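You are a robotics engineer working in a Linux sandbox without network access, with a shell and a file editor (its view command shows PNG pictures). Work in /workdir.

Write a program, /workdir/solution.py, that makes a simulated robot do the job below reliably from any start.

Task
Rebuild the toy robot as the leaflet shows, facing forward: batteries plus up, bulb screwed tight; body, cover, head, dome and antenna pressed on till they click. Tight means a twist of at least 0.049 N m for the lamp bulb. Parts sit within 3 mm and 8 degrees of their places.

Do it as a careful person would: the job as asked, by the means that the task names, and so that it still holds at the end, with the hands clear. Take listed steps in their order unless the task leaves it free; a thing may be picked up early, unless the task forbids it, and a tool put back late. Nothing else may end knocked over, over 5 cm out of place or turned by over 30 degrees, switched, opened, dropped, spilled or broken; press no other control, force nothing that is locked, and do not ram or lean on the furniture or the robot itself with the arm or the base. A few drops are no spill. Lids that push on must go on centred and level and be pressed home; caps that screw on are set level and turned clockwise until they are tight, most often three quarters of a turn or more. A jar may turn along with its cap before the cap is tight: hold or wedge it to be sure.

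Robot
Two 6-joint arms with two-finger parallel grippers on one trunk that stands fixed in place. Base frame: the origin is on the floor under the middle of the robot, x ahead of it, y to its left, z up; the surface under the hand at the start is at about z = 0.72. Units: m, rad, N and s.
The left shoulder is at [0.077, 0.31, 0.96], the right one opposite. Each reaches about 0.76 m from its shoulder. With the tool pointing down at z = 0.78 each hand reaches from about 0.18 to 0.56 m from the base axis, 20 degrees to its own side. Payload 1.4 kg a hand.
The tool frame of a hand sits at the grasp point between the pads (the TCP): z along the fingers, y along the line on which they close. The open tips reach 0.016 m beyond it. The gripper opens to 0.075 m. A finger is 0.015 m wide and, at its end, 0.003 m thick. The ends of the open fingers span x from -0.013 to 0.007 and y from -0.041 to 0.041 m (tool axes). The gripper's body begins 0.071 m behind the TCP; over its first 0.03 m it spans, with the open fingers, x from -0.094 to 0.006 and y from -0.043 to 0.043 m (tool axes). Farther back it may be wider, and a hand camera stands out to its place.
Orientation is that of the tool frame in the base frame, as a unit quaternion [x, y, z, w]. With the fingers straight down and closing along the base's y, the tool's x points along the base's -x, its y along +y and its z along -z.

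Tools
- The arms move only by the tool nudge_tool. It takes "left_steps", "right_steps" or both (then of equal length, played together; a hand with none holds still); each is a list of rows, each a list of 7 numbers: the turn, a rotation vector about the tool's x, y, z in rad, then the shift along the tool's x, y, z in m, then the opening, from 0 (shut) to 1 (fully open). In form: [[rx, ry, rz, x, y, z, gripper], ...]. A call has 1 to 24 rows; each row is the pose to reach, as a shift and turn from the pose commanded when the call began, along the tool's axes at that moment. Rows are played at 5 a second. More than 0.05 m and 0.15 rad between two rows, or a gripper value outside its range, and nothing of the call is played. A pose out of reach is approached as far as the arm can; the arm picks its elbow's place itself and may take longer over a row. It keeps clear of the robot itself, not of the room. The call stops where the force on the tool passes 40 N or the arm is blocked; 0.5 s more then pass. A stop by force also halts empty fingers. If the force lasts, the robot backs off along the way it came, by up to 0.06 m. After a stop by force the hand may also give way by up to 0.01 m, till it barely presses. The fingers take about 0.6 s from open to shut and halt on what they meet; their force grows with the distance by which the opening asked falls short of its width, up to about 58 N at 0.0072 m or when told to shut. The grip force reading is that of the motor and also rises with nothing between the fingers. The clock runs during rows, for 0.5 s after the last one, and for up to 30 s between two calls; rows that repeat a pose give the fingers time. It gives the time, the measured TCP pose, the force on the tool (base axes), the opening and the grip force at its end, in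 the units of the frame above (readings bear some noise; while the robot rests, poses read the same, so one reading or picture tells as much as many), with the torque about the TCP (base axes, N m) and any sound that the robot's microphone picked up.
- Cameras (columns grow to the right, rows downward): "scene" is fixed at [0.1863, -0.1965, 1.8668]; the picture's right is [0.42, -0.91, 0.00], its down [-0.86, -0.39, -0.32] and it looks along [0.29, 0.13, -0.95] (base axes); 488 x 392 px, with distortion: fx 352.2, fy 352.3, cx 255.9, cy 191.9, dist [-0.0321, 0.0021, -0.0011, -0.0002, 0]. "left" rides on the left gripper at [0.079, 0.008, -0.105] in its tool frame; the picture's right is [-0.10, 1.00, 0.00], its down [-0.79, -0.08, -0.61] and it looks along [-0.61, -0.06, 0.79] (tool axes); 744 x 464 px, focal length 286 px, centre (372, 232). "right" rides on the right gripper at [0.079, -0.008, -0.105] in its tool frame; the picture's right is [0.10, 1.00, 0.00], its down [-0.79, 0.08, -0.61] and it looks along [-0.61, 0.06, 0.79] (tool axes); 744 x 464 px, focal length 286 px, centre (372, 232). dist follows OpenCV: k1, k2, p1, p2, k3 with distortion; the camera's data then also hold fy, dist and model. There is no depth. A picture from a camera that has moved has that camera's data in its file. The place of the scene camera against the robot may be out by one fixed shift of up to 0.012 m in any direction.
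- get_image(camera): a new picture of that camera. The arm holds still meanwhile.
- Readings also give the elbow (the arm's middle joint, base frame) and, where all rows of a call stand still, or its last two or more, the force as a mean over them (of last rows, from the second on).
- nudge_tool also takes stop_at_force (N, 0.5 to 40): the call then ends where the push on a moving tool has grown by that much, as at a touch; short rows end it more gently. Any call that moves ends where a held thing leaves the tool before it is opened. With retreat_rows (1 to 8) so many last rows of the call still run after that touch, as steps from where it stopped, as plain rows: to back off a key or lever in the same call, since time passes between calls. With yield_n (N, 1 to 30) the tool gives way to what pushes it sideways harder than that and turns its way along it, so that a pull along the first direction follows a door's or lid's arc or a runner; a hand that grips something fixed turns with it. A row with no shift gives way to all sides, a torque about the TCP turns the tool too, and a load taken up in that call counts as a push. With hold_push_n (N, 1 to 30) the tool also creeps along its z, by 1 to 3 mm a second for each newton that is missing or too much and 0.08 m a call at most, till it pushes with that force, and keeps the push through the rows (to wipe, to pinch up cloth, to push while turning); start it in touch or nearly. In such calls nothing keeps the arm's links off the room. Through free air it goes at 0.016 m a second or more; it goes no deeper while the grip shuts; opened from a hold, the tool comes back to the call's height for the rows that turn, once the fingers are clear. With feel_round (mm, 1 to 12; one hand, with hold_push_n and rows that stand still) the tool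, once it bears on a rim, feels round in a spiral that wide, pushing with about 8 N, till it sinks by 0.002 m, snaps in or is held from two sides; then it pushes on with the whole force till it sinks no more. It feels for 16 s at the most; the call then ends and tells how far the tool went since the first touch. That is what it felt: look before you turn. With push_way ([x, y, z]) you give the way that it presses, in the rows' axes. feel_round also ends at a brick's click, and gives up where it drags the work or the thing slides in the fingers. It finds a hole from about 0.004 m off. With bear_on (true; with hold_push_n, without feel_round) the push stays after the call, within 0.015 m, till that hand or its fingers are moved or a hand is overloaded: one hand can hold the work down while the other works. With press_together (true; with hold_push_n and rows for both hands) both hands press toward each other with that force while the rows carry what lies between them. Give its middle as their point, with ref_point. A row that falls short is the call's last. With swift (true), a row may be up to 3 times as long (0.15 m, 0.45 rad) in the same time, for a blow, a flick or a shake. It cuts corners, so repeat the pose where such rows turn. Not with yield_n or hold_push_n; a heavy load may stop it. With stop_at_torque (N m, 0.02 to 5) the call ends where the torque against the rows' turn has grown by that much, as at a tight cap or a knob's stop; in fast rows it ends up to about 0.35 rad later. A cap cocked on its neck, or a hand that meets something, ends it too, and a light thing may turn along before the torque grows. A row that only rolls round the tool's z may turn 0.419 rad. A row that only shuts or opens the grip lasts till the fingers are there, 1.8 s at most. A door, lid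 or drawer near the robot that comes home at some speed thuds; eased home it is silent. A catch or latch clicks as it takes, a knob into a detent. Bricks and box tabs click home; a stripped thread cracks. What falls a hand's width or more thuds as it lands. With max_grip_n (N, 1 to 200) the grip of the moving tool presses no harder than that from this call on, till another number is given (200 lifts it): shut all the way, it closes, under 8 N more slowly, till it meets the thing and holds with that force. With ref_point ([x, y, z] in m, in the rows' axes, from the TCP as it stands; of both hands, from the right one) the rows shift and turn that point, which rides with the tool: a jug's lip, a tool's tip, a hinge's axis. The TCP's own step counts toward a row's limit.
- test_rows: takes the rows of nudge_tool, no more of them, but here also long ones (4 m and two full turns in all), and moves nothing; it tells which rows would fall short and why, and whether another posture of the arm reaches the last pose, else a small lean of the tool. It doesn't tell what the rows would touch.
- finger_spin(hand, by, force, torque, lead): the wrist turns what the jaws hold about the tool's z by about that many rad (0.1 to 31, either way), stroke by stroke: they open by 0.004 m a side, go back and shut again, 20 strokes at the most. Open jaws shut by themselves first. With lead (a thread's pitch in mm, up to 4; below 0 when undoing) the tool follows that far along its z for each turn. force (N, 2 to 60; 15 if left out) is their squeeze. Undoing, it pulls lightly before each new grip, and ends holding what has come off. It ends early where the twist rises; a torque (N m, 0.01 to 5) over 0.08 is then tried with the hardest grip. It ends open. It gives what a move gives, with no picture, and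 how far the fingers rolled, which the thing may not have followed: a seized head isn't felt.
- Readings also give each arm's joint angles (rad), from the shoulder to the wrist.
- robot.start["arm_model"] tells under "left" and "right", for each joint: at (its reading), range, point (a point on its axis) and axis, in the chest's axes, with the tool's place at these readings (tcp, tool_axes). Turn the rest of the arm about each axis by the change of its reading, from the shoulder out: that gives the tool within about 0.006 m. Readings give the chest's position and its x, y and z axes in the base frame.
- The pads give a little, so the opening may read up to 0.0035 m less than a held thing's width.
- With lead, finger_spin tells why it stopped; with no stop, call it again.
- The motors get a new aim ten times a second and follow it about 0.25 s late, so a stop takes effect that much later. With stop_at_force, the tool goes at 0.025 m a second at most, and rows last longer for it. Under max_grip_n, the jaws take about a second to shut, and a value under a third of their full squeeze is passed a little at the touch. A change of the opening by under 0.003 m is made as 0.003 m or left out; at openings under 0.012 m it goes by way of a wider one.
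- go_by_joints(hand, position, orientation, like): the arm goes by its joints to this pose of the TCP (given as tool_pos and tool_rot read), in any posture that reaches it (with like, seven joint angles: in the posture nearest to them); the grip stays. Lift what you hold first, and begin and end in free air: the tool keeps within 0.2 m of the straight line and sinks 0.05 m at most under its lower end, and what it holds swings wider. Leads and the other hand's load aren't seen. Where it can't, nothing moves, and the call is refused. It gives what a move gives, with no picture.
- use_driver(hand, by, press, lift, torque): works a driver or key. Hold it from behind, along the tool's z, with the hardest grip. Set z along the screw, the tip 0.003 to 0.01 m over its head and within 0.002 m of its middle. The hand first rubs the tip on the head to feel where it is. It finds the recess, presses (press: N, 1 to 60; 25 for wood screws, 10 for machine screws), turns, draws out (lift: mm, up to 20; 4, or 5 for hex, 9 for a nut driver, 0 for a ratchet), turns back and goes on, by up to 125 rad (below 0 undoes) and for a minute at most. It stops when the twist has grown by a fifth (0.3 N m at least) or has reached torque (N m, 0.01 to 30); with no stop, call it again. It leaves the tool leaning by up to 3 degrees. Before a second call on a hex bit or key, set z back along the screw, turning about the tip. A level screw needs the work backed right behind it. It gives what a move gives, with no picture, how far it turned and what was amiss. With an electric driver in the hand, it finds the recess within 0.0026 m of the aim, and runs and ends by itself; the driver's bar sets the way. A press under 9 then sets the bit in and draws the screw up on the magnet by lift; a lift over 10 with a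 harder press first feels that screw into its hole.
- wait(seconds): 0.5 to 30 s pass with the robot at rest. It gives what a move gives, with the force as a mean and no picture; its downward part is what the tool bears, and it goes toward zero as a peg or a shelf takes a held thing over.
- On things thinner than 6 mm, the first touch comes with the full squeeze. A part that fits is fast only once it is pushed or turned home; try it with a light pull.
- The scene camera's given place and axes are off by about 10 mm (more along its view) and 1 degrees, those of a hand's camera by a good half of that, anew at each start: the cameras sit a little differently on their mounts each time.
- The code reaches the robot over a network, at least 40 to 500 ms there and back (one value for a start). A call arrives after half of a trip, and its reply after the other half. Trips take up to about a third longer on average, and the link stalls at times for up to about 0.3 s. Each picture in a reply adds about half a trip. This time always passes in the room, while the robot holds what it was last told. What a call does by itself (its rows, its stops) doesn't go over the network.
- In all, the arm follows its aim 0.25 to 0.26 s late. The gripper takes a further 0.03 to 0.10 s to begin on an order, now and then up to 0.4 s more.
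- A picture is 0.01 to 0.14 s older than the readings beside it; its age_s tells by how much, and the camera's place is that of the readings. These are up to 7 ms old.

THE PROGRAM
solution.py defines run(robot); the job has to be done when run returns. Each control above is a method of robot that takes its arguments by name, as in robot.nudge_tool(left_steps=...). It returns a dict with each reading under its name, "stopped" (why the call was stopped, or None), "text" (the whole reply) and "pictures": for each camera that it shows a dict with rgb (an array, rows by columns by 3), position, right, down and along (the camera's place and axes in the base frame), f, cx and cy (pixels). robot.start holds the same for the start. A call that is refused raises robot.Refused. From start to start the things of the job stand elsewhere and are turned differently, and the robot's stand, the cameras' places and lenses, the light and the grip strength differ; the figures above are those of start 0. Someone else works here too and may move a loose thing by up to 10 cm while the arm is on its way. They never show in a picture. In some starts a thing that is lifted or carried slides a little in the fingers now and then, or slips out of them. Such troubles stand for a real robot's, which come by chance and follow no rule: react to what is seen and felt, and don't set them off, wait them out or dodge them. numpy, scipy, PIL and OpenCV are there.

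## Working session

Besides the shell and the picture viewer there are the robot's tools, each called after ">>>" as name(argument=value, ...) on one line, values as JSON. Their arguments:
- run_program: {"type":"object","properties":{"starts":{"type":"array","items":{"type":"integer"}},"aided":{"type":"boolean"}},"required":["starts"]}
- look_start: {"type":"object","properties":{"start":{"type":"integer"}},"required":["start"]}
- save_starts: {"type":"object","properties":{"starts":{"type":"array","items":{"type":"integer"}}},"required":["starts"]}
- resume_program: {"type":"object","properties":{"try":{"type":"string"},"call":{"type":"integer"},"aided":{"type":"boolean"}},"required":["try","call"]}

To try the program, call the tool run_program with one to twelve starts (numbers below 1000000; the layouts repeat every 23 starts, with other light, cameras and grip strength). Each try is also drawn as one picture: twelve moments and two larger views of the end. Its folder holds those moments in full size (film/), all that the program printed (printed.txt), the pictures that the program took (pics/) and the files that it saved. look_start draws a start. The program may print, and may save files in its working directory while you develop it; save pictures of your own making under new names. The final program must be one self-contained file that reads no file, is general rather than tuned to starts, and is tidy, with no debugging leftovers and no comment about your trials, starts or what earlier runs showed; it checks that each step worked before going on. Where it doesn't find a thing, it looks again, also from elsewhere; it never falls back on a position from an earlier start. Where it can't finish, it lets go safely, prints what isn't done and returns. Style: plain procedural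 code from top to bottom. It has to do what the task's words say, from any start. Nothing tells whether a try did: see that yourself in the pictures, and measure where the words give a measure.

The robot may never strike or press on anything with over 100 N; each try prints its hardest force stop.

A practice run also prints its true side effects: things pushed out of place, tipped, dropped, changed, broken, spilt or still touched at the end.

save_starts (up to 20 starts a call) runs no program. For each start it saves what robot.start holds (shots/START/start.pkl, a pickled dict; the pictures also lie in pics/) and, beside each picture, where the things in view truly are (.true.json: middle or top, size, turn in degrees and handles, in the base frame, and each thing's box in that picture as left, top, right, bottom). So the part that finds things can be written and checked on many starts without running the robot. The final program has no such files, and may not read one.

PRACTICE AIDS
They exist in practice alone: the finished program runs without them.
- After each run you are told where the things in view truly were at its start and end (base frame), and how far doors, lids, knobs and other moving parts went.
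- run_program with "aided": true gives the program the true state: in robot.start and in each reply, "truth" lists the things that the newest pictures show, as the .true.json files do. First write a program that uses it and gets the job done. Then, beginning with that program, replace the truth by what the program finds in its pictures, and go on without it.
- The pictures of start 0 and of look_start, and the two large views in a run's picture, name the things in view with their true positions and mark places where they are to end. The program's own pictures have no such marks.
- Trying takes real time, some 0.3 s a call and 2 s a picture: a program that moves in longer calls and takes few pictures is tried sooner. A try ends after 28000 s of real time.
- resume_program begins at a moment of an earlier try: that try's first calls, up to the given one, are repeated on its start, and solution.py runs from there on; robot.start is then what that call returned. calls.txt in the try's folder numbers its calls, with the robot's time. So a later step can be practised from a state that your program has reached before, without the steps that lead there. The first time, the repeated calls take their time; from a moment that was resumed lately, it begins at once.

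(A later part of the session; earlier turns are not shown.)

```bash
cd /workdir; cat src/i_skills.py
```

```text
# ---------------------------------------------------------------- Picking up and putting down

SQUEEZE = dict(base=45, body=40, cover=40, head=40, bulb=15, dome=20)  # N; 25 for the rest
PRESSED = 0.045  # how far below its place a hand is aimed when it presses hardest


def hands_for(point):
    """The hands in the order in which they suit for a look at a place."""
    return sorted(SIDE, key=lambda hand: bool(riding(hand)) - SIDE[hand] * point[1])


def look_at(points, distance, tilt, across=None):
    """Looks at a place with the hand that can. Gives that hand, and how well each thing showed."""
    for hand in hands_for(points.mean(0)):
        with contextlib.suppress(RuntimeError):
            aim_camera(hand, points, distance, tilt, across)
            return hand, look(hand)
    raise RuntimeError('no camera has a view of the place')


def doubt_of(name, frame='room'):
    """How far (m) a thing's outer points may be from where they are thought to be."""
    A = adjoint(shift(-shape(name)['middle'])) @ relative(frame, name)[1]
    variance = np.diag(A @ now['P'] @ A.T)
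    return np.sqrt(variance[3:].sum() + variance[:2 if kind_of(name) in ROUND else 3].sum() * shape(name)['radius'] ** 2)


def landmarks(name):
    return apply(where(name), shape(name)['middle'] + 1.1 * (thing_balls(name)[:60:4, :3] - shape(name)['middle']))


def line_of_sight(hand, point):
    return (point - where(hand + ' camera')[:3, 3]) * [1, 1, 0]


def inspect(name):
    """Looks at a loose thing from close by, and from other sides if that leaves a doubt. Tells whether it was there."""
    across, shown = None, False
    for _ in range(3):
        hand, scores = look_at(landmarks(name), 0.125 + shape(name)['radius'], 40, across)
        shown = shown or scores[name] > 0
        if trust_in(name) < 0.55:
            return False
        if shown and not frames[name].get('rivals') and doubt_of(name, hand) < 2.5 * MM and trust_in(name) > 0.7:
            break
        across = line_of_sight(hand, middle_of(name))
    if not shown:
        frames[name].update(trust=0, misses=1)
    return shown


def widest_opening(name, tool, width):
    """As wide an opening as there is room for round a thing."""
    for opening in np.minimum(width + np.array([18, 12]) * MM, 75 * MM):
        balls = placed(np.array([tool, tool @ rise(-0.015)]), gripper_balls(round(opening / MM)))
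        balls[..., 2] = np.maximum(balls[..., 2], TABLE + 0.006 + balls[..., 3])
        if gap_to_room(balls, [name]).min() > 2.5 * MM:
            return opening
    return opening_for(width)


def watch(hand, name):
    """Looks at a thing that the hand is about to touch, and at its neighbours. It must be where it was."""
    before = where(name)
    near = [other for other in known() if other != name and np.linalg.norm(middle_of(other) - middle_of(name)) < 0.13]
    if look(hand, [name] + near)[name] and frames[name]['misses'] and 'step' not in frames[name]:
        raise RuntimeError(f'the {kind_of(name)} is not where it was')
    moved = np.linalg.norm(apply(before, shape(name)['corners']) - apply(where(name), shape(name)['corners']), axis=1).max()
    if moved > 0.012 + 0.05 * shape(name)['radius']:
        raise RuntimeError(f'the {kind_of(name)} has moved')


def surround(name, hand, grip, width):
    """Gets the open jaws round a thing. Where they have little room, they try a little to either side too."""
    kind, opening = kind_of(name), widest_opening(name, where(name) @ grip, width)
    claim(hand, where(name) @ grip, rise(-PRESSED * ('step' in frames[name] and kind != 'bulb')) @ where(name) @ grip)
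    go(hand, joints_for(hand, where(name) @ grip @ rise(-back_of(kind, grip))), opening)
    watch(hand, name)
    slack, depth = (opening - width) / 2 / MM, depth_of(kind, grip)
    for aside in (0, 1.3, -1.3)[:3 if slack < 5 else 1]:
        before = grip @ shift([0, aside * MM, -depth - 0.003])
        bring(hand, where(name) @ before, TIPS, 3, 0.45 * slack, 2)
        if slack < 5:
            watch(hand, name)
            bring(hand, where(name) @ before, TIPS, 2.5, 0.3 * slack, 3)
            bring(hand, where(name) @ before @ rise(min(depth, 0.005)), TIPS, 2.5, 0.45 * slack, 2)
        glide(hand, where(name) @ grip, 0.004)
        if np.linalg.norm(miss_of(hand, where(name) @ grip, TIPS)[3:]) < 0.007:
            return bring(hand, where(name) @ grip, TIPS, 4, [2, 2, 1.2 if kind in SLIM else 2.5], 2 + is_sunk(name))
        glide(hand, where(name) @ grip @ rise(-depth - 0.012), 0.005)
        touch(name, 3)
        watch(hand, name)
    raise RuntimeError(f'the fingers did not get round the {kind}')


def touch(name, amount):
    """A thing, or the toy that it is on, may have moved by about so many mm and degrees."""
    mover, moved = might_move(name)
    loosen(mover, moved * (amount / 5) ** 2)


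def take_hold(name, hand, grip, width):
    """Shuts the jaws on a thing. On an arm they must read no wider than it is, or they have caught its post as well."""
    surround(name, hand, grip, width)
    opening, excess = arms[hand]['opening'], 0 if kind_of(name) == 'arm' and is_sunk(name) else 2.5 * MM
    set_jaws(hand, 0, max_grip_n=SQUEEZE.get(kind_of(name), 25))
    if not -min(4.5 * MM, 0.75 * width) < arms[hand]['width'] - width < excess:
        set_jaws(hand, opening)
        frames[name]['resting'] = False
        disturb(name, 15, 6)
        raise RuntimeError(f'the jaws did not shut squarely on the {kind_of(name)}')
    disturb(name, 3, 1.5)
    move_onto(hand, name)
    frames[name].update(width=arms[hand]['width'], resting=False, fumbles=0, awkward=False)
    assume(hand, name, inv(grip), apply(grip, TIPS), [1, 1e3, 1.5], [1e3, 0.3, 1e3])


def has_slipped(name):
    return arms[frames[name]['on']]['width'] < max(frames[name]['width'] - 3.5 * MM, 0.4 * frames[name]['width'])


def sight_held(name, views, doubted=False):
    """Measures how a thing sits in the jaws. It must be there, and about as it was."""
    kind, before = kind_of(name), frames[name]['pose']
    if has_slipped(name):
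        raise RuntimeError(f'the {kind} has slipped from the jaws')
    score = sight_part(name, views, doubted)
    if frames[name]['misses']:
        frames[name]['pose'] = before
        raise RuntimeError(f'the {kind} cannot be made out in the jaws')
    change = untwist(shift(-TIPS) @ frames[name]['pose'] @ inv(before) @ shift(TIPS))
    if np.linalg.norm(change[:3]) > 22 * DEG or np.linalg.norm(change[3:]) > 0.012:
        raise RuntimeError(f'the {kind} sits another way in the jaws')
    return score


def check_hold(name):
    """Looks at a held thing afresh, for it may have slid."""
    hand = frames[name]['on']
    loosen(name, play_in_jaws(name, 2, 1.3))
    return sight_held(name, {hand: take_view(hand)})


def is_lifted(foam, hand):
    """Whether a picture shows a foam raised off the table."""
    model, view, eye = shape(foam), take_view(hand), where(hand + ' camera')
    prior, others = spread_about(where(foam), model['middle'], 4, 6), screens_round(hand, foam)
    fits = [fit_near(view, model, inv(eye) @ rise(height) @ where(foam), prior, others) for height in (0, LIFT / 2, LIFT)]
    found = fits[np.argmax([found['score'] - 0.04 * k for k, found in enumerate(fits)])]
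    lift = apply(eye @ found['pose'], model['corners']) - apply(where(foam), model['corners'])
    return found['score'] > FOUND and found['shown'] > 40 and lift[:, 2].max() > 7 * MM


def pick(name, move):
    """Takes a thing and lifts it. If it jams in its foam, it is let go again."""
    hand, foams = move['hand'], [foam for foam in FOAMS if foam in frames and is_sunk(name) and name in carried(foam)]
    frames[name]['fumbles'] += 1
    relabel(name, move['turn'])
    frames[name]['rivals'] = [(inv(move['turn']) @ S @ move['turn'], lag) for S, lag in frames[name].get('rivals') or []]
    take_hold(name, hand, move['grip'], move['width'])
    frames[name]['taken'] = where(hand)
    above = rise(max(LIFT, frames[name].pop('lift', 0))) @ where(hand)
    glide(hand, above, 0.005)
    if miss_of(hand, above, TIPS)[5] > 0.007:
        dip(hand, TIPS, -miss_of(hand, above, TIPS)[5])
    if any(miss_of(hand, above, TIPS)[5] > 0.012 or is_lifted(foam, hand) for foam in foams):
        glide(hand, frames[name]['taken'], 0.004)
        let_go(name)
        raise RuntimeError(f'the {kind_of(name)} is jammed in its foam')
    check_hold(name)


def let_go(name, parent='room'):
    """Opens the jaws and draws the hand back."""
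    hand = frames[name]['on']
    move_onto(parent, name)
    open_up(hand, name, frames[name]['width'])


def open_up(hand, name, width):
    relax(hand)
    set_jaws(hand, min(widest_opening(name, where(hand), width + 1 * MM), width + 13 * MM))
    disturb(name, 3, 1.5)
    draw_back(hand, back_of(kind_of(name), inv(where(name)) @ where(hand)))


def draw_back(hand, back=0.035):
    """Takes the hand back along its fingers, or as near to that as it can go."""
    tool = where(hand)
    for T in (tool @ rise(-back), rise(0.4 * back) @ tool @ rise(-0.6 * back), rise(back) @ tool):
        if leeway(joints_for(hand, T)) > 0:
            return glide(hand, T, 0.006)


def put_down(name, target):
    hand = frames[name]['on']
    claim(hand, target @ inv(frames[name]['pose']))
    go(hand, joints_for(hand, rise(0.022) @ target @ inv(frames[name]['pose'])))
    check_hold(name)
    glide(hand, rise(-0.002) @ target @ inv(frames[name]['pose']), 0.004)
    let_go(name)
    look(hand)


def put_back(name):
    """Lets a held thing go where it was taken."""
    hand, tool = frames[name]['on'], frames[name]['taken']
    claim(hand, tool)
    go(hand, joints_for(hand, rise(LIFT) @ tool))
    bring(hand, rise(0.018) @ tool, TIPS, 2, 0.7, 3)
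    glide(hand, tool, 0.003)
    let_go(name)
    disturb(name, 8, 5)
    look(hand)


def shove(name, hand, grip, width, way, travel, move, met, **_):
    """Pushes a thing along the table with the shut fingers, or pulls it in a grip."""
    if width > 0:
        surround(name, hand, grip, width)
        set_jaws(hand, 0, max_grip_n=25)
    else:
        claim(hand, where(name) @ grip, shift(way * travel) @ where(name) @ grip)
        go(hand, joints_for(hand, where(name) @ grip @ rise(-back_of(kind_of(name), grip))), 0)
        watch(hand, name)
        bring(hand, where(name) @ grip, TIPS_END, 4, 1.8, 2)
    start, middle = where(name) @ grip, middle_of(name)
    push_along(hand, shift(way * (travel + 2 * MM)) @ start, way)
    share = np.clip(miss_of(hand, start, TIPS_END)[3:] @ -way / travel, 0, 1)
    move = shift(middle) @ twist(share * untwist(shift(-middle) @ move @ shift(middle))) @ shift(-middle)
    frames[name].setdefault('origin', middle)
    for other in carried(name) + met:
        frames[other].update(pose=move @ frames[other]['pose'], resting=False, fumbles=0)
        disturb(other, [2, 2, 7], [7, 7, 2])
    if width > 0:
        set_jaws(hand, width + 0.018)
    else:
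        glide(hand, shift(-0.008 * way) @ where(hand), 0.005)
    draw_back(hand, 0.05)
    look(hand)
    inspect(name)


# ---------------------------------------------------------------- Putting parts in and making them fast

TIGHT = 0.07  # N m; well over the twist that makes the bulb tight
ASIDES = [[(0, 0)] * 3, [(0, 0), (0.7, 0), (-0.7, 0), (0, 0.7), (0, -0.7)], [(0, 0), (1, 1), (-1, -1), (1, -1), (-1, 1)]]  # mm


def foot_of(kind):
    """The point of a part that meets its seat first."""
    return np.array([0, 0, 0.064 - ENTRY['arm'] * MM if kind == 'arm' else 0])


def off_seat(name, step):
    """The turn (rad) and the shift of its foot (m) by which a part is off its seat, in the seat's axes."""
    T, foot = inv(seat_of(step)) @ relative(step[1], name)[0], foot_of(step[0])
    tilt = np.r_[np.cross([0, 0, 1], T[:3, 2])[:2], 0] if step[0] in ROUND and T[2, 2] > 0 else untwist(T)[:3]
    return np.r_[tilt, apply(T, foot) - foot]


def look_at_toy(name, doubted=False):
    """Both cameras look at the toy and a part for it, first the one that did not bring the part. Gives how well the part showed."""
    views = {hand: take_view(hand) for hand in (OTHER[now['worker']], now['worker'])}
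    touch('base', 0.25)
    scores = [(other, sight(view, hand, other)) for hand, view in views.items() for other in known() if frames[other].get('home')]
    seen = [score for other, score in scores if score and kind_of(other) in ('base', 'body', 'cover', 'head')]
    if 0 < max(seen, default=0) < 0.45:
        frames['base']['lost'] = True
        raise RuntimeError('the toy is not where it was')
    if frames[name]['on'] not in SIDE:
        return sight_part(name, views, doubted)
    loosen(name, play_in_jaws(name, 0.3, 0.15))
    return sight_held(name, views, doubted)


def watch_from_aside(hand, step, watcher, beside):
    """Aims a camera at the mouth of a seat, across another camera's line of sight and clear of the other arm."""
    mouth = apply(where(step[1]) @ seat_of(step), foot_of(step[0])) + [0, 0, ENTRY[step[0]] * MM]
    ring = mouth + [(x, y, z) for x, y in ((0.012, 0), (-0.012, 0), (0, 0.012), (0, -0.012)) for z in (0.002, 0.014)]
    if arms[hand]['opening'] > 0.01:
        set_jaws(hand, 0.004)
    aim_camera(hand, ring, 0.14, 60, line_of_sight(watcher, mouth), beside)


def line_up(name, step, height, aside=(0, 0)):
    """Brings a part just over its seat, where a dip of the shoulder will lead it in."""
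    hand, kind, off = frames[name]['on'], step[0], off_seat(name, step)
    if np.linalg.norm(off[:3]) > 35 * DEG or np.linalg.norm(off[3:5]) > 0.035:
        raise RuntimeError(f'the {kind} is far from its seat')
    point = apply(frames[name]['pose'], foot_of(kind))
    slant = point_rates(hand, point)[3:, 1]
    over = slant / slant[2] * height + np.array([*aside, ENTRY[kind]]) * MM
    fine, tries = (1.0, 3) if height > 3 * MM else (0.5 if kind in ('leg', 'body', 'head') else 0.3, 4)
    bring(hand, shift(over) @ where(step[1]) @ seat_of(step) @ inv(frames[name]['pose']), point,
          [1.3, 1.3, 6 if kind in ROUND else 0.6 if kind in ('panel', 'cover') else 1.2], [fine, fine, 1.3], tries)


def lead_in(name, step, asides):
    """Gets a part's foot into its seat, trying round about if it lands on the rim. Tells whether it is in."""
    hand, kind, entry = frames[name]['on'], step[0], ENTRY[step[0]] * MM
    line_up(name, step, 4 * MM)
    look_at_toy(name)
    for aside in asides:
        line_up(name, step, 2.2 * MM, aside)
        point = apply(frames[name]['pose'], foot_of(kind))
        dip(hand, point, off_seat(name, step)[5] - entry + min(entry, 5 * MM) + 1 * MM)
        look_at_toy(name)
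        if entry - 3 * MM < off_seat(name, step)[5] < entry + 1.5 * MM:
            press(hand, point, 3.0 if where(hand)[2, 2] < -0.8 else 2.0, 0.6)
            relax(hand)
            look_at_toy(name)
        height = off_seat(name, step)[5]
        if height < IN[kind] * MM or height > entry + 3 * MM:
            return height < entry
        dip(hand, point, height - entry - 2.2 * MM)
    return False


def press_home(hand, point):
    """Presses harder and harder till there is a click."""
    with contextlib.suppress(RuntimeError):
        for force in (6, 11, 15, 18, 21, 24, 27, 30):
            if not now['clicked']:
                press(hand, point, force, 0.5 * (force > 20))
    relax(hand)


def lower_in(name, step, height):
    """Takes a part that has entered down its seat. Tells whether it may be let go."""
    hand, kind = frames[name]['on'], step[0]
    point, upright = apply(frames[name]['pose'], foot_of(kind)), where(hand)[2, 2] < -np.cos(32 * DEG)
    if kind in PRESSED_HELD and upright:
        press_home(hand, point)
        if not now['clicked']:
            look_at_toy(name)
        return now['clicked'] or off_seat(name, step)[5] < IN[kind] * MM
    for _ in range(2):
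        glide(hand, where(step[1]) @ seat_of(step) @ rise(height - 1 * MM) @ inv(frames[name]['pose']), 0.003)
        if off_seat(name, step)[5] < height + (8 if kind in LET_GO else 4.6) * MM:
            break
        press(hand, point, 3.0 if upright else 2.0, 0.6)
        relax(hand)
    return True


def put_in(name, step, target):
    """Puts a held part into its seat while the other camera watches, from another side after each failure."""
    hand, kind, seat = frames[name]['on'], step[0], where(step[1]) @ seat_of(step)
    height = apply(inv(seat) @ target, shape(name)['middle'])[2] - shape(name)['middle'][2]
    relabel(name, inv(target) @ seat @ rise(height))
    frames[name]['rivals'] = [] if kind == 'leg' else frames[name]['rivals']
    hovers = np.array([hover_of(kind, share) for share in (1, 0.8, 0.6, 0.45)])
    hover = hovers[np.argmax(np.minimum(leeway(joints_for(hand, seat @ hovers @ inv(frames[name]['pose']))), 0))]
    low, high = np.array([seat @ rise(height), seat @ hover]) @ inv(frames[name]['pose'])
    tools = [low, high, low @ rise(-back_of(kind, inv(frames[name]['pose'])))] + [rise(-PRESSED) @ low] * (kind in PRESSED_HELD)
    claim(hand, *tools)
    go(hand, joints_for(hand, high))
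    check_hold(name)
    now['clicked'] = False
    for watcher, asides in zip([hand, OTHER[hand], OTHER[hand]], ASIDES):
        watch_from_aside(OTHER[hand], step, watcher, list(joints_for(hand, np.array(tools))))
        loosen(name, play_in_jaws(name, 1.5, 1.5))
        look_at_toy(name, True)
        if lead_in(name, step, asides) and lower_in(name, step, height):
            break
        glide(hand, rise(hover[2, 3] - off_seat(name, step)[5]) @ where(hand), 0.004)
        touch(step[1], 1.5)
        disturb(step[1], [0.1, 0.1, 1], [0.4, 0.4, 0.1])
        look_at_toy(name)
    else:
        raise RuntimeError(f'the {kind} does not go in')
    frames[name].update(step=step, presses=0, reviews=0)
    let_go(name, step[1])
    if kind in LET_GO:
        enter(name, step[1], seat_of(step), spread(0.7, [0.3, 0.3, 2]))


def press_on_top(name, step):
    """Presses a part home with the tips of the shut fingers."""
    leans = np.array([0, 7, -7, 14, -14, 22, -22]) * DEG
    top = dict(body=0.07, head=0.04).get(step[0], shape(name)['corners'][:, 2].max())
    grips = rise(top) @ turn(2, np.arange(0, 360, 15) * DEG)[:, None] @ turn(1, np.pi + leans) @ shift(-TIPS_END)
    cost, hand, grip = easiest(name, grips.reshape(-1, 4, 4), -7 * MM, [rise(0.015)], np.tile(5 * np.abs(leans), 24))
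    if cost == np.inf:
        raise RuntimeError(f'no hand can get on top of the {step[0]}')
    claim(hand, where(name) @ grip, rise(-PRESSED) @ where(name) @ grip)
    go(hand, joints_for(hand, rise(0.015) @ where(name) @ grip), 0)
    watch(hand, name)
    bring(hand, rise(0.004) @ where(name) @ grip, TIPS_END, 3, [0.9, 0.9, 1.5], 3)
    dip(hand, TIPS_END, 7 * MM)
    press_home(hand, TIPS_END)
    glide(hand, rise(0.025) @ where(hand), 0.005)


def press_by_grip(name, step):
    """Grips a part from above where it stands and presses it home: hard if it has a catch, else lightly."""
    grips, widths, extra = (np.concatenate([column] * len(symmetries(step[0]))) for column in grips_of(step[0]))
    grips = np.repeat(symmetries(step[0]), len(grips_of(step[0])[0]), 0) @ grips
    lean = np.arccos(np.clip(-(where(name) @ grips)[:, 2, 2], -1, 1))
    choices = [(*easiest(name, grips[some], width, [rise(-max(0, off_seat(name, step)[5]))], extra[some] + 3 * lean[some]), width)
               for width in np.unique(widths[lean < 33 * DEG]) for some in [(lean < 33 * DEG) & (widths == width)]]
    cost, hand, grip, width = min(choices, key=lambda choice: choice[0], default=[np.inf] * 4)
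    if cost == np.inf:
        raise RuntimeError(f'no hand can grip the {step[0]} from above')
    surround(name, hand, grip, width)
    set_jaws(hand, 0, max_grip_n=SQUEEZE.get(step[0], 40))
    point = apply(inv(where(hand)) @ where(name), foot_of(step[0]))
    if step[0] in CLICKS:
        press_home(hand, point)
    else:
        press(hand, point, 6, 0.7)
    open_up(hand, name, width)


def askew(heading):
    """The turn (rad) that would give the toy this heading."""
    return untwist(turn(2, heading) @ inv(where('base')))[2]


def turn_toy(angle):
    """Grips the toy by its cover and turns it on the table, a little farther for the give in wrist and pads."""
    middle, (grips, widths, extra) = shift(middle_of('base')), grips_of('cover')
    moves = middle @ turn(2, np.linspace(0, angle + 3 * DEG * np.sign(angle), 20)[1:]) @ inv(middle)
    some = (widths == widths.max()) & (grips[:, 2, 2] < -0.85)
    ends = [leeway(joints_for(hand, moves[-1] @ where('cover') @ rise(0.03) @ grips[some])) for hand in SIDE]
    cost, hand, grip = easiest('cover', grips[some], widths.max(), [], extra[some] + np.where(np.array(ends) > 0.1, 0, np.inf))
    if cost == np.inf:
        raise RuntimeError('no hand can turn the toy')
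    claim(hand, *moves[::6] @ where('cover') @ grip)
    surround('cover', hand, grip, widths.max())
    set_jaws(hand, 0, max_grip_n=SQUEEZE['cover'])
    held = inv(where(hand)) @ where('base')
    try:
        follow(hand, joints_for(hand, moves @ where(hand)))
    finally:
        frames['base'].update(pose=where(hand) @ held, resting=False)
        disturb('base', [1, 1, 4], [3, 3, 1.5])
    open_up(hand, 'cover', widths.max())
    make_fast('cover', frames['cover']['step'])
    look(hand)
    inspect('base')


def twist_bulb(hand, name, angle):
    """Turns the bulb in the jaws clockwise. Tells whether its twist ended the stroke."""
    axis = shift(apply(where(hand), apply(inv(where(hand)), middle_of(name)) * [1, 0, 1]))
    turns = [turn(2, -part) @ rise(-min(2 * part, 1) * MM) for part in np.linspace(0, angle, 17)[1:]]
    try:
        follow(hand, joints_for(hand, axis @ np.array(turns) @ inv(axis) @ where(hand)), stop_at_torque=TIGHT)
    except RuntimeError as stop:
        if 'torque' not in str(stop) and 'twist' not in str(stop):
            raise
        return True
    return False


def screw_tight(name):
    """Turns the bulb stroke by stroke, with a grip that slips before it can strip the thread, till it twice resists. Tells whether it did."""
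    half, width, leans = 0.9, 14.6 * MM, np.array([0, 6, -6, 12, -12]) * DEG
    rolls = where(name) @ turn(2, np.array([-half, half])) @ inv(where(name))
    grips = rise(0.0195) @ turn(2, np.arange(0, 360, 15) * DEG)[:, None] @ turn(1, np.pi + leans) @ shift([1.5 * MM, 0, -0.011])
    cost, hand, grip = easiest(name, grips.reshape(-1, 4, 4), width, rolls, np.tile(6 * np.abs(leans), 24))
    if cost == np.inf:
        raise RuntimeError('no hand can turn the bulb')
    claim(hand, *(rolls @ where(name) @ grip))
    surround(name, hand, turn(2, half) @ grip, width)
    opening, stops = arms[hand]['opening'], 0
    for stroke in range(20):
        set_jaws(hand, 0, max_grip_n=12 + max(0, stroke - 13))
        if abs(arms[hand]['width'] - width) < 2.5 * MM:
            stops = (stops + 1) * twist_bulb(hand, name, 2 * half)
        set_jaws(hand, opening)
        disturb(name, 0.3, [0.2, 0.2, 0.7])
        if stops > 1:
            break
        reached = untwist(inv(where(name)) @ where(hand) @ inv(grip))[2]
        follow(hand, joints_for(hand, where(name) @ turn(2, np.linspace(reached, half, 15)[1:]) @ grip))
        look_at_toy(name)
        bring(hand, where(name) @ turn(2, half) @ grip, TIPS, 4, [1.2, 1.2, 1.5], 2)
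    draw_back(hand)
    return stops > 1
```

```bash
cd /workdir; cat dev/layout.py; cat dev/plan_view.py; cat src/e_room.py; export OMP_NUM_THREADS=1 OPENBLAS_NUM_THREADS=1; python build.py; python dev/plan_view.py 8 21 7 22
```

```text
"""puts the true layout of a saved start into the filter (exec'd after full.py, tools.py)"""
import json,glob
from fake import Fake
AXES={(0, 'antenna'): 155, (0, 'bulb'): 179, (1, 'antenna'): 89, (1, 'bulb'): 217, (1, 'dome'): 1, (2, 'antenna'): 199, (2, 'bulb'): 37, (3, 'antenna'): 41, (3, 'bulb'): 218, (3, 'dome'): -115, (4, 'antenna'): 257, (4, 'bulb'): 300, (5, 'antenna'): 282, (5, 'bulb'): -96, (6, 'antenna'): 248, (6, 'bulb'): 266, (6, 'dome'): -35, (7, 'antenna'): -98, (7, 'bulb'): 24, (7, 'dome'): -23, (8, 'antenna'): 261, (8, 'bulb'): 311, (8, 'dome'): -81, (9, 'antenna'): 251, (9, 'dome'): 166, (10, 'antenna'): 267, (10, 'dome'): 12, (11, 'antenna'): 199, (11, 'bulb'): 111, (12, 'antenna'): 215, (12, 'bulb'): -91, (13, 'antenna'): 112, (13, 'bulb'): 117, (13, 'dome'): 39, (14, 'antenna'): 66, (14, 'bulb'): -3, (15, 'antenna'): 200, (15, 'bulb'): -105, (15, 'dome'): -76, (16, 'antenna'): 58, (16, 'bulb'): 252, (16, 'dome'): -36, (17, 'antenna'): 175, (17, 'bulb'): 152, (18, 'antenna'): 354, (18, 'bulb'): 222, (19, 'antenna'): -112, (19, 'bulb'): 183, (20, 'antenna'): 261, (20, 'dome'): -41, (21, 'antenna'): 274, (21, 'bulb'): 212, (21, 'dome'): -35, (22, 'antenna'): 109, (22, 'dome'): -40}
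def true_pose(kind,c,yaw,tilt,alt=0):
    m=model_of(kind)
    if tilt<3: R=turn(2,yaw*DEG)
    elif kind in ROUND: R=turn(2,(yaw+180*alt)*DEG)@turn(0,tilt*DEG)
    elif kind=='leg': R=turn(2,yaw*DEG)@turn(0 if c[2]-0.72>0.014 else 1,np.pi/2)
    else: R=turn(2,yaw*DEG)@turn(0,tilt*DEG)
    T=shift(c)@R@shift(-m['middle'])
    low=apply(T,m['corners'])[:,2].min()
    return rise(max(0,TABLE-low))@T
def load(s,alt=0):
    begin(Fake(globals(),s));now.pop('shop',None);T={}
    for f in glob.glob(f'/workdir/shots/{s}/pics/*.true.json'):
        d=json.load(open(f)); d=d if isinstance(d,list) else d['things']
        for t in d: T[t['name'],tuple(t['centre'])]=t
    for k,c,yaw,tilt in truth_list(T.values()):
        n=[p for p in PARTS if kind_of(p)==k and p not in frames]
        if k in ROUND: yaw=AXES.get((s%23,k),yaw+180)+90
        if n: enter(n[0],'room',true_pose(k,c,yaw,tilt,alt),spread(.1,.1))
    if s%23==22: enter('bulb','room',true_pose('bulb',np.array([.659,-.334,.727]),76+90,90),spread(.1,.1))
    if s%23==20: enter('bulb','room',true_pose('bulb',np.array([.487,-.305,.742]),0,0),spread(.1,.1))
    for kept,foam,b in BERTHS:
        if kept in frames: enter(foam,'room',where(kept)@shift(np.multiply(b,-MM)),spread(.1,.1)); frames[foam]['pose'][2,3]=TABLE
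    now['shop']=where('rack')
exec(open('/workdir/dev/full.py').read());exec(open('/workdir/dev/tools.py').read());exec(open('/workdir/dev/layout.py').read())
COL=dict(any=(90,90,90),grey=(170,170,170),dark=(40,40,40),red=(220,40,40),teal=(0,140,150),orange=(255,150,0),yellow=(230,230,0),green=(0,170,0),cream=(240,230,190),steel=(120,120,160),glass=(150,210,255),stripe=(60,60,60))
def draw(title,S=620):
    im=np.full((int(.56*S),int(1.14*S),3),235,np.uint8)
    px=lambda p:np.round(np.c_[(0.5-p[:,1])*S,(0.8-p[:,0])*S]*8).astype(np.int32)
    for y in(.3,-.3):
        for r in(.5,.665): cv2.circle(im,tuple(px(np.array([[.06,y]]))[0].tolist()),int(r*S*8),(200,200,200),1,cv2.LINE_AA,3)
    L=[(apply(where(n),c),p['colour']) for n in known() for p,c in [(p,p['points']) for p in part_pieces()[kind_of(n)] if 'points' in p]]
    L+=[(apply(now['shop'],p['points'])*[1,1,0],'cream') for p in part_pieces()['shop']]
    for c,col in sorted(L,key=lambda a:a[0][:,2].max()):
        h=cv2.convexHull(px(c));cv2.fillConvexPoly(im,h,COL[col],cv2.LINE_AA,3)
    for n in ['body']:
        if n in frames:
            T=where(n);cv2.arrowedLine(im,*[tuple(p.tolist()) for p in px(apply(T,np.array([[0,0,0.0],[0,0,.07]])))],(0,0,0),1,cv2.LINE_AA,3)
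            cv2.arrowedLine(im,*[tuple(p.tolist()) for p in px(apply(T,np.array([[0,0,0.035],[0,-.04,.035]])))],(255,255,0),1,cv2.LINE_AA,3)
    return lab(im,title)
if __name__=='__main__':
    ims=[]
    for s in map(int,sys.argv[1:]): load(s);ims.append(draw(str(s)))
    mont(ims,2)


# ---------------------------------------------------------------- Keeping clear of things

AMPLE = 0.03
APART = 0.01  # more room between the two arms
PLATE = (0.16, 0.86)  # how far forward and up the plate goes on which the arms stand
CHANCE = np.random.default_rng(1)


@functools.cache
def gripper_balls(opening):
    """Balls (x, y, z, radius) that fill the fingers and then the gripper's body and camera, for an opening in mm."""
    balls = []
    for z, count in ((13.5, 4), (9.5, 5), (5, 5), (0, 5), (-6, 5), (-13, 5), (-22, 4), (-32, 4), (-44, 3), (-57, 4)):
        x, inner, outer = np.reshape([np.interp(-z, -FINGER[:, 0], column) for column in FINGER[:, 1:].T], (2, 3)).T
        radius = (outer - inner) / 2
        ends = np.c_[x + radius * BOTH, inner + radius + opening / 2, [z, z], radius]
        balls += [ball * [1, s, 1, 1] for ball in np.linspace(*ends, count) for s in BOTH]
    balls += [(x, y, -77, 16) for x in (-80, -56, -32, -8) for y in (-34, -12, 12, 34)]
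    balls += [(x, y, -60, 8) for x in (-84, -68) for y in np.linspace(-1, 1, 6) * max(30, opening / 2 + 13)]
    balls += [(-44, 0, z, 34) for z in (-110, -140, -170)] + [(0, 0, -105, 15), (25, 0, -108, 15), (52, 0, -112, 16), (88, 0, -116, 24)]
    return np.array(balls) * MM


def depth_of(kind, grips):
    """How far back from each grip the fingers are clear of the thing."""
    model = model_of(kind)
    x, _, z, _ = np.moveaxis(placed(inv(grips), np.pad(np.vstack([model['skin'][:150, :3], model['corners']]), ((0, 0), (0, 1)))), -1, 0)
    return np.where(x < 9 * MM, 15 * MM + np.minimum(x + 7 * MM, 0) - z, 0).max(-1)


def back_of(kind, grips):
    """From how far back the hand sets out for each grip."""
    return np.maximum(depth_of(kind, grips) + 0.012, 0.03)


def placed(T, balls):
    points = balls[:, :3] @ np.swapaxes(T[..., :3, :3], -1, -2) + T[..., None, :3, 3]
    return np.concatenate([points, np.broadcast_to(balls[:, 3:], points.shape[:-1] + (1,))], -1)


def thing_balls(name):
    points = np.vstack([shape(name)['skin'][:60, :3], shape(name)['corners'][::len(shape(name)['corners']) // 24 + 1]])
    return np.c_[points, np.zeros(len(points))]


def hand_balls(hand):
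    """The gripper and what it holds, in the tool's frame."""
    load = [placed(frames[name]['pose'], thing_balls(name)) for name in riding(hand)]
    return np.vstack([gripper_balls(round(arms[hand]['width'] / MM))] + load)


def arm_balls(hand, q):
    links = link_poses(hand, q + joint_error(hand, q))
    elbow, wrist, last = (links[i][..., :3, 3] for i in (2, 3, 4))
    points = np.stack([elbow + (wrist - elbow) * k / 4 for k in range(5)] + [last], -2)
    motors = placed(links[3], np.array([(60, 0, -40, 30)]) * MM), placed(links[4], np.array([(70, 0, -5, 36)]) * MM)
    return np.concatenate([np.concatenate([points, np.full(points.shape[:-1] + (1,), 0.045)], -1), *motors], -2)


def all_balls(hand, q):
    return np.concatenate([placed(tool_at(hand, q), hand_balls(hand)), arm_balls(hand, q)], -2)


def gap_to(model, T, balls):
    """The least distance from each set of balls to a model at T, up to an ample one."""
    flat, prisms = balls.reshape(-1, 4), model['prisms'].T[..., None]
    points, gap = T[:3, :3].T @ flat[:, :3].T + inv(T)[:3, 3:], np.full(len(flat), AMPLE)
    low, high = model['corners'].min(0)[:, None], model['corners'].max(0)[:, None]
    near = np.flatnonzero(np.maximum(low - points, points - high).max(0) < flat[:, 3] + AMPLE)
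    x, y, z = np.abs(points[:, None, near] - prisms[:3]) - prisms[3:6]
    side = np.sqrt(np.maximum(x, 0) ** 2 + np.maximum(y, 0) ** 2) + np.minimum(np.maximum(x, y), 0) - prisms[6]
    distance = np.sqrt(np.maximum(side, 0) ** 2 + np.maximum(z, 0) ** 2) + np.minimum(np.maximum(side, z), 0)
    gap[near] = np.minimum(AMPLE, distance.min(0) - flat[near, 3])
    return gap.reshape(balls.shape[:-1]).min(-1)


def gap_to_room(balls, leave_out=()):
    """The same to the table, the robot's plate and shoulders, and all that stands about."""
    x, y, z, radius = np.moveaxis(balls, -1, 0)
    plate = np.max([x - PLATE[0], z - PLATE[1], 0.71 * (x + z - sum(PLATE))], 0)
    shoulders = np.maximum(np.hypot(x - 0.06, np.abs(y) - 0.3) - 0.05, z - 1.05)
    gap = np.minimum((np.min([z - TABLE, plate, shoulders], 0) - radius).min(-1), AMPLE)
    low, high = np.array([((along - radius).min(), (along + radius).max()) for along in (x, y, z)]).T
    for name in known() + ['shop'] * ('shop' in now):
        T = now['shop'] if name == 'shop' else where(name)
        middle = apply(T, shape(name)['middle'])
        if name not in leave_out and np.linalg.norm(middle - np.clip(middle, low, high)) < shape(name)['radius'] + AMPLE:
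            gap = np.minimum(gap, gap_to(shape(name), T, balls))
    return gap


def gap_to_arm(hand, q, balls):
    """The same to an arm at these joint angles."""
    own = hand_balls(hand)
    own = np.vstack([placed(tool_at(hand, q), own[(own[:, 3] > 0.005) | (np.arange(len(own)) % 5 == 0)]), arm_balls(hand, q)])
    flat = balls.reshape(-1, 4)
    gap = np.full(len(flat), AMPLE)
    reach = flat[:, 3:] + 0.045 + APART + AMPLE
    near = np.flatnonzero(((flat[:, :3] > own[:, :3].min(0) - reach) & (flat[:, :3] < own[:, :3].max(0) + reach)).all(1))
    gap[near] = np.minimum(AMPLE, (cdist(flat[near, :3], own[:, :3]) - own[:, 3]).min(1) - flat[near, 3] - APART)
    return gap.reshape(balls.shape[:-1]).min(-1)


def gap_at(hand, q, other_arm=True):
    """How clear of everything the arm, with its jaws and load as they are, would be at these joint angles."""
    balls = all_balls(hand, q)
    gap = gap_to_room(balls, riding(hand) + riding(OTHER[hand]))
    return np.minimum(gap, gap_to_arm(OTHER[hand], arms[OTHER[hand]]['q'], balls)) if other_arm else gap


def travel_of(a, b):
    """About how far (m) the gripper goes between two sets of joint angles."""
    return np.linalg.norm((a - b) * [0.45, 0.45, 0.35, 0.2, 0.17, 0.1], axis=-1)


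def find_way(hand, goal, margin):
    """Closely spaced joint angles that lead clear of everything to the goal, and the gap at each; None if there is no way."""
    ends = np.array([arms[hand]['q'], goal])
    tools, end_gaps = tool_at(hand, ends), gap_at(hand, ends)
    if end_gaps[1] < -2 * MM:
        return None
    inward = unit((shoulder(hand) - tools[:, :3, 3]) * [1, 1, 0])
    asides = [shift(inward * back + [0, 0, up]) @ tools for up in (0.02, 0.05, 0.1, 0.17) for back in (0, 0.04, 0.12)]
    asides += [tools @ rise(-back) for back in (0.03, 0.07, 0.12)]
    raised = [ends + angle * np.array([0, -1, 0.6, 0, 0, 0]) for angle in (0.1, 0.25)]
    strays = ends[0] + CHANCE.random((50, 1)) * (ends[1] - ends[0]) + CHANCE.normal([0, -0.4, 0.1, 0, 0, 0], 0.3, (50, 6))
    nodes = np.vstack([joints_for(hand, np.vstack(asides)), *raised, strays, *arms[hand]['trail']])
    nodes = nodes[leeway(nodes) > 0.05]
    nodes = np.vstack([ends, nodes[gap_at(hand, nodes) > min(0.008, end_gaps.min())]])
    cost, legs = travel_of(nodes[:, None], nodes) + 0.04, {}
    for _ in range(150):
        came_from, route = dijkstra(cost, indices=1, return_predecessors=True)[1], [0]
        while route[-1] > 1 or len(route) == 1:
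            route.append(came_from[route[-1]])
        if route[-1] < 0:
            return None
        for a, b in zip(route, route[1:]):
            if (a, b) not in legs:
                q = np.linspace(nodes[a], nodes[b], int(travel_of(nodes[a], nodes[b]) / 0.008) + 2)[1:]
                legs[a, b] = q, gap_at(hand, q)
                needed = np.minimum(margin, (end_gaps - 2 * MM + 8 * margin * travel_of(q[:, None], ends)).min(1))
                if (legs[a, b][1] < needed).any():
                    cost[a, b] = cost[b, a] = np.inf
                    break
        else:
            return [np.concatenate(part) for part in zip(*[legs[leg] for leg in zip(route, route[1:])])]
    return None
```

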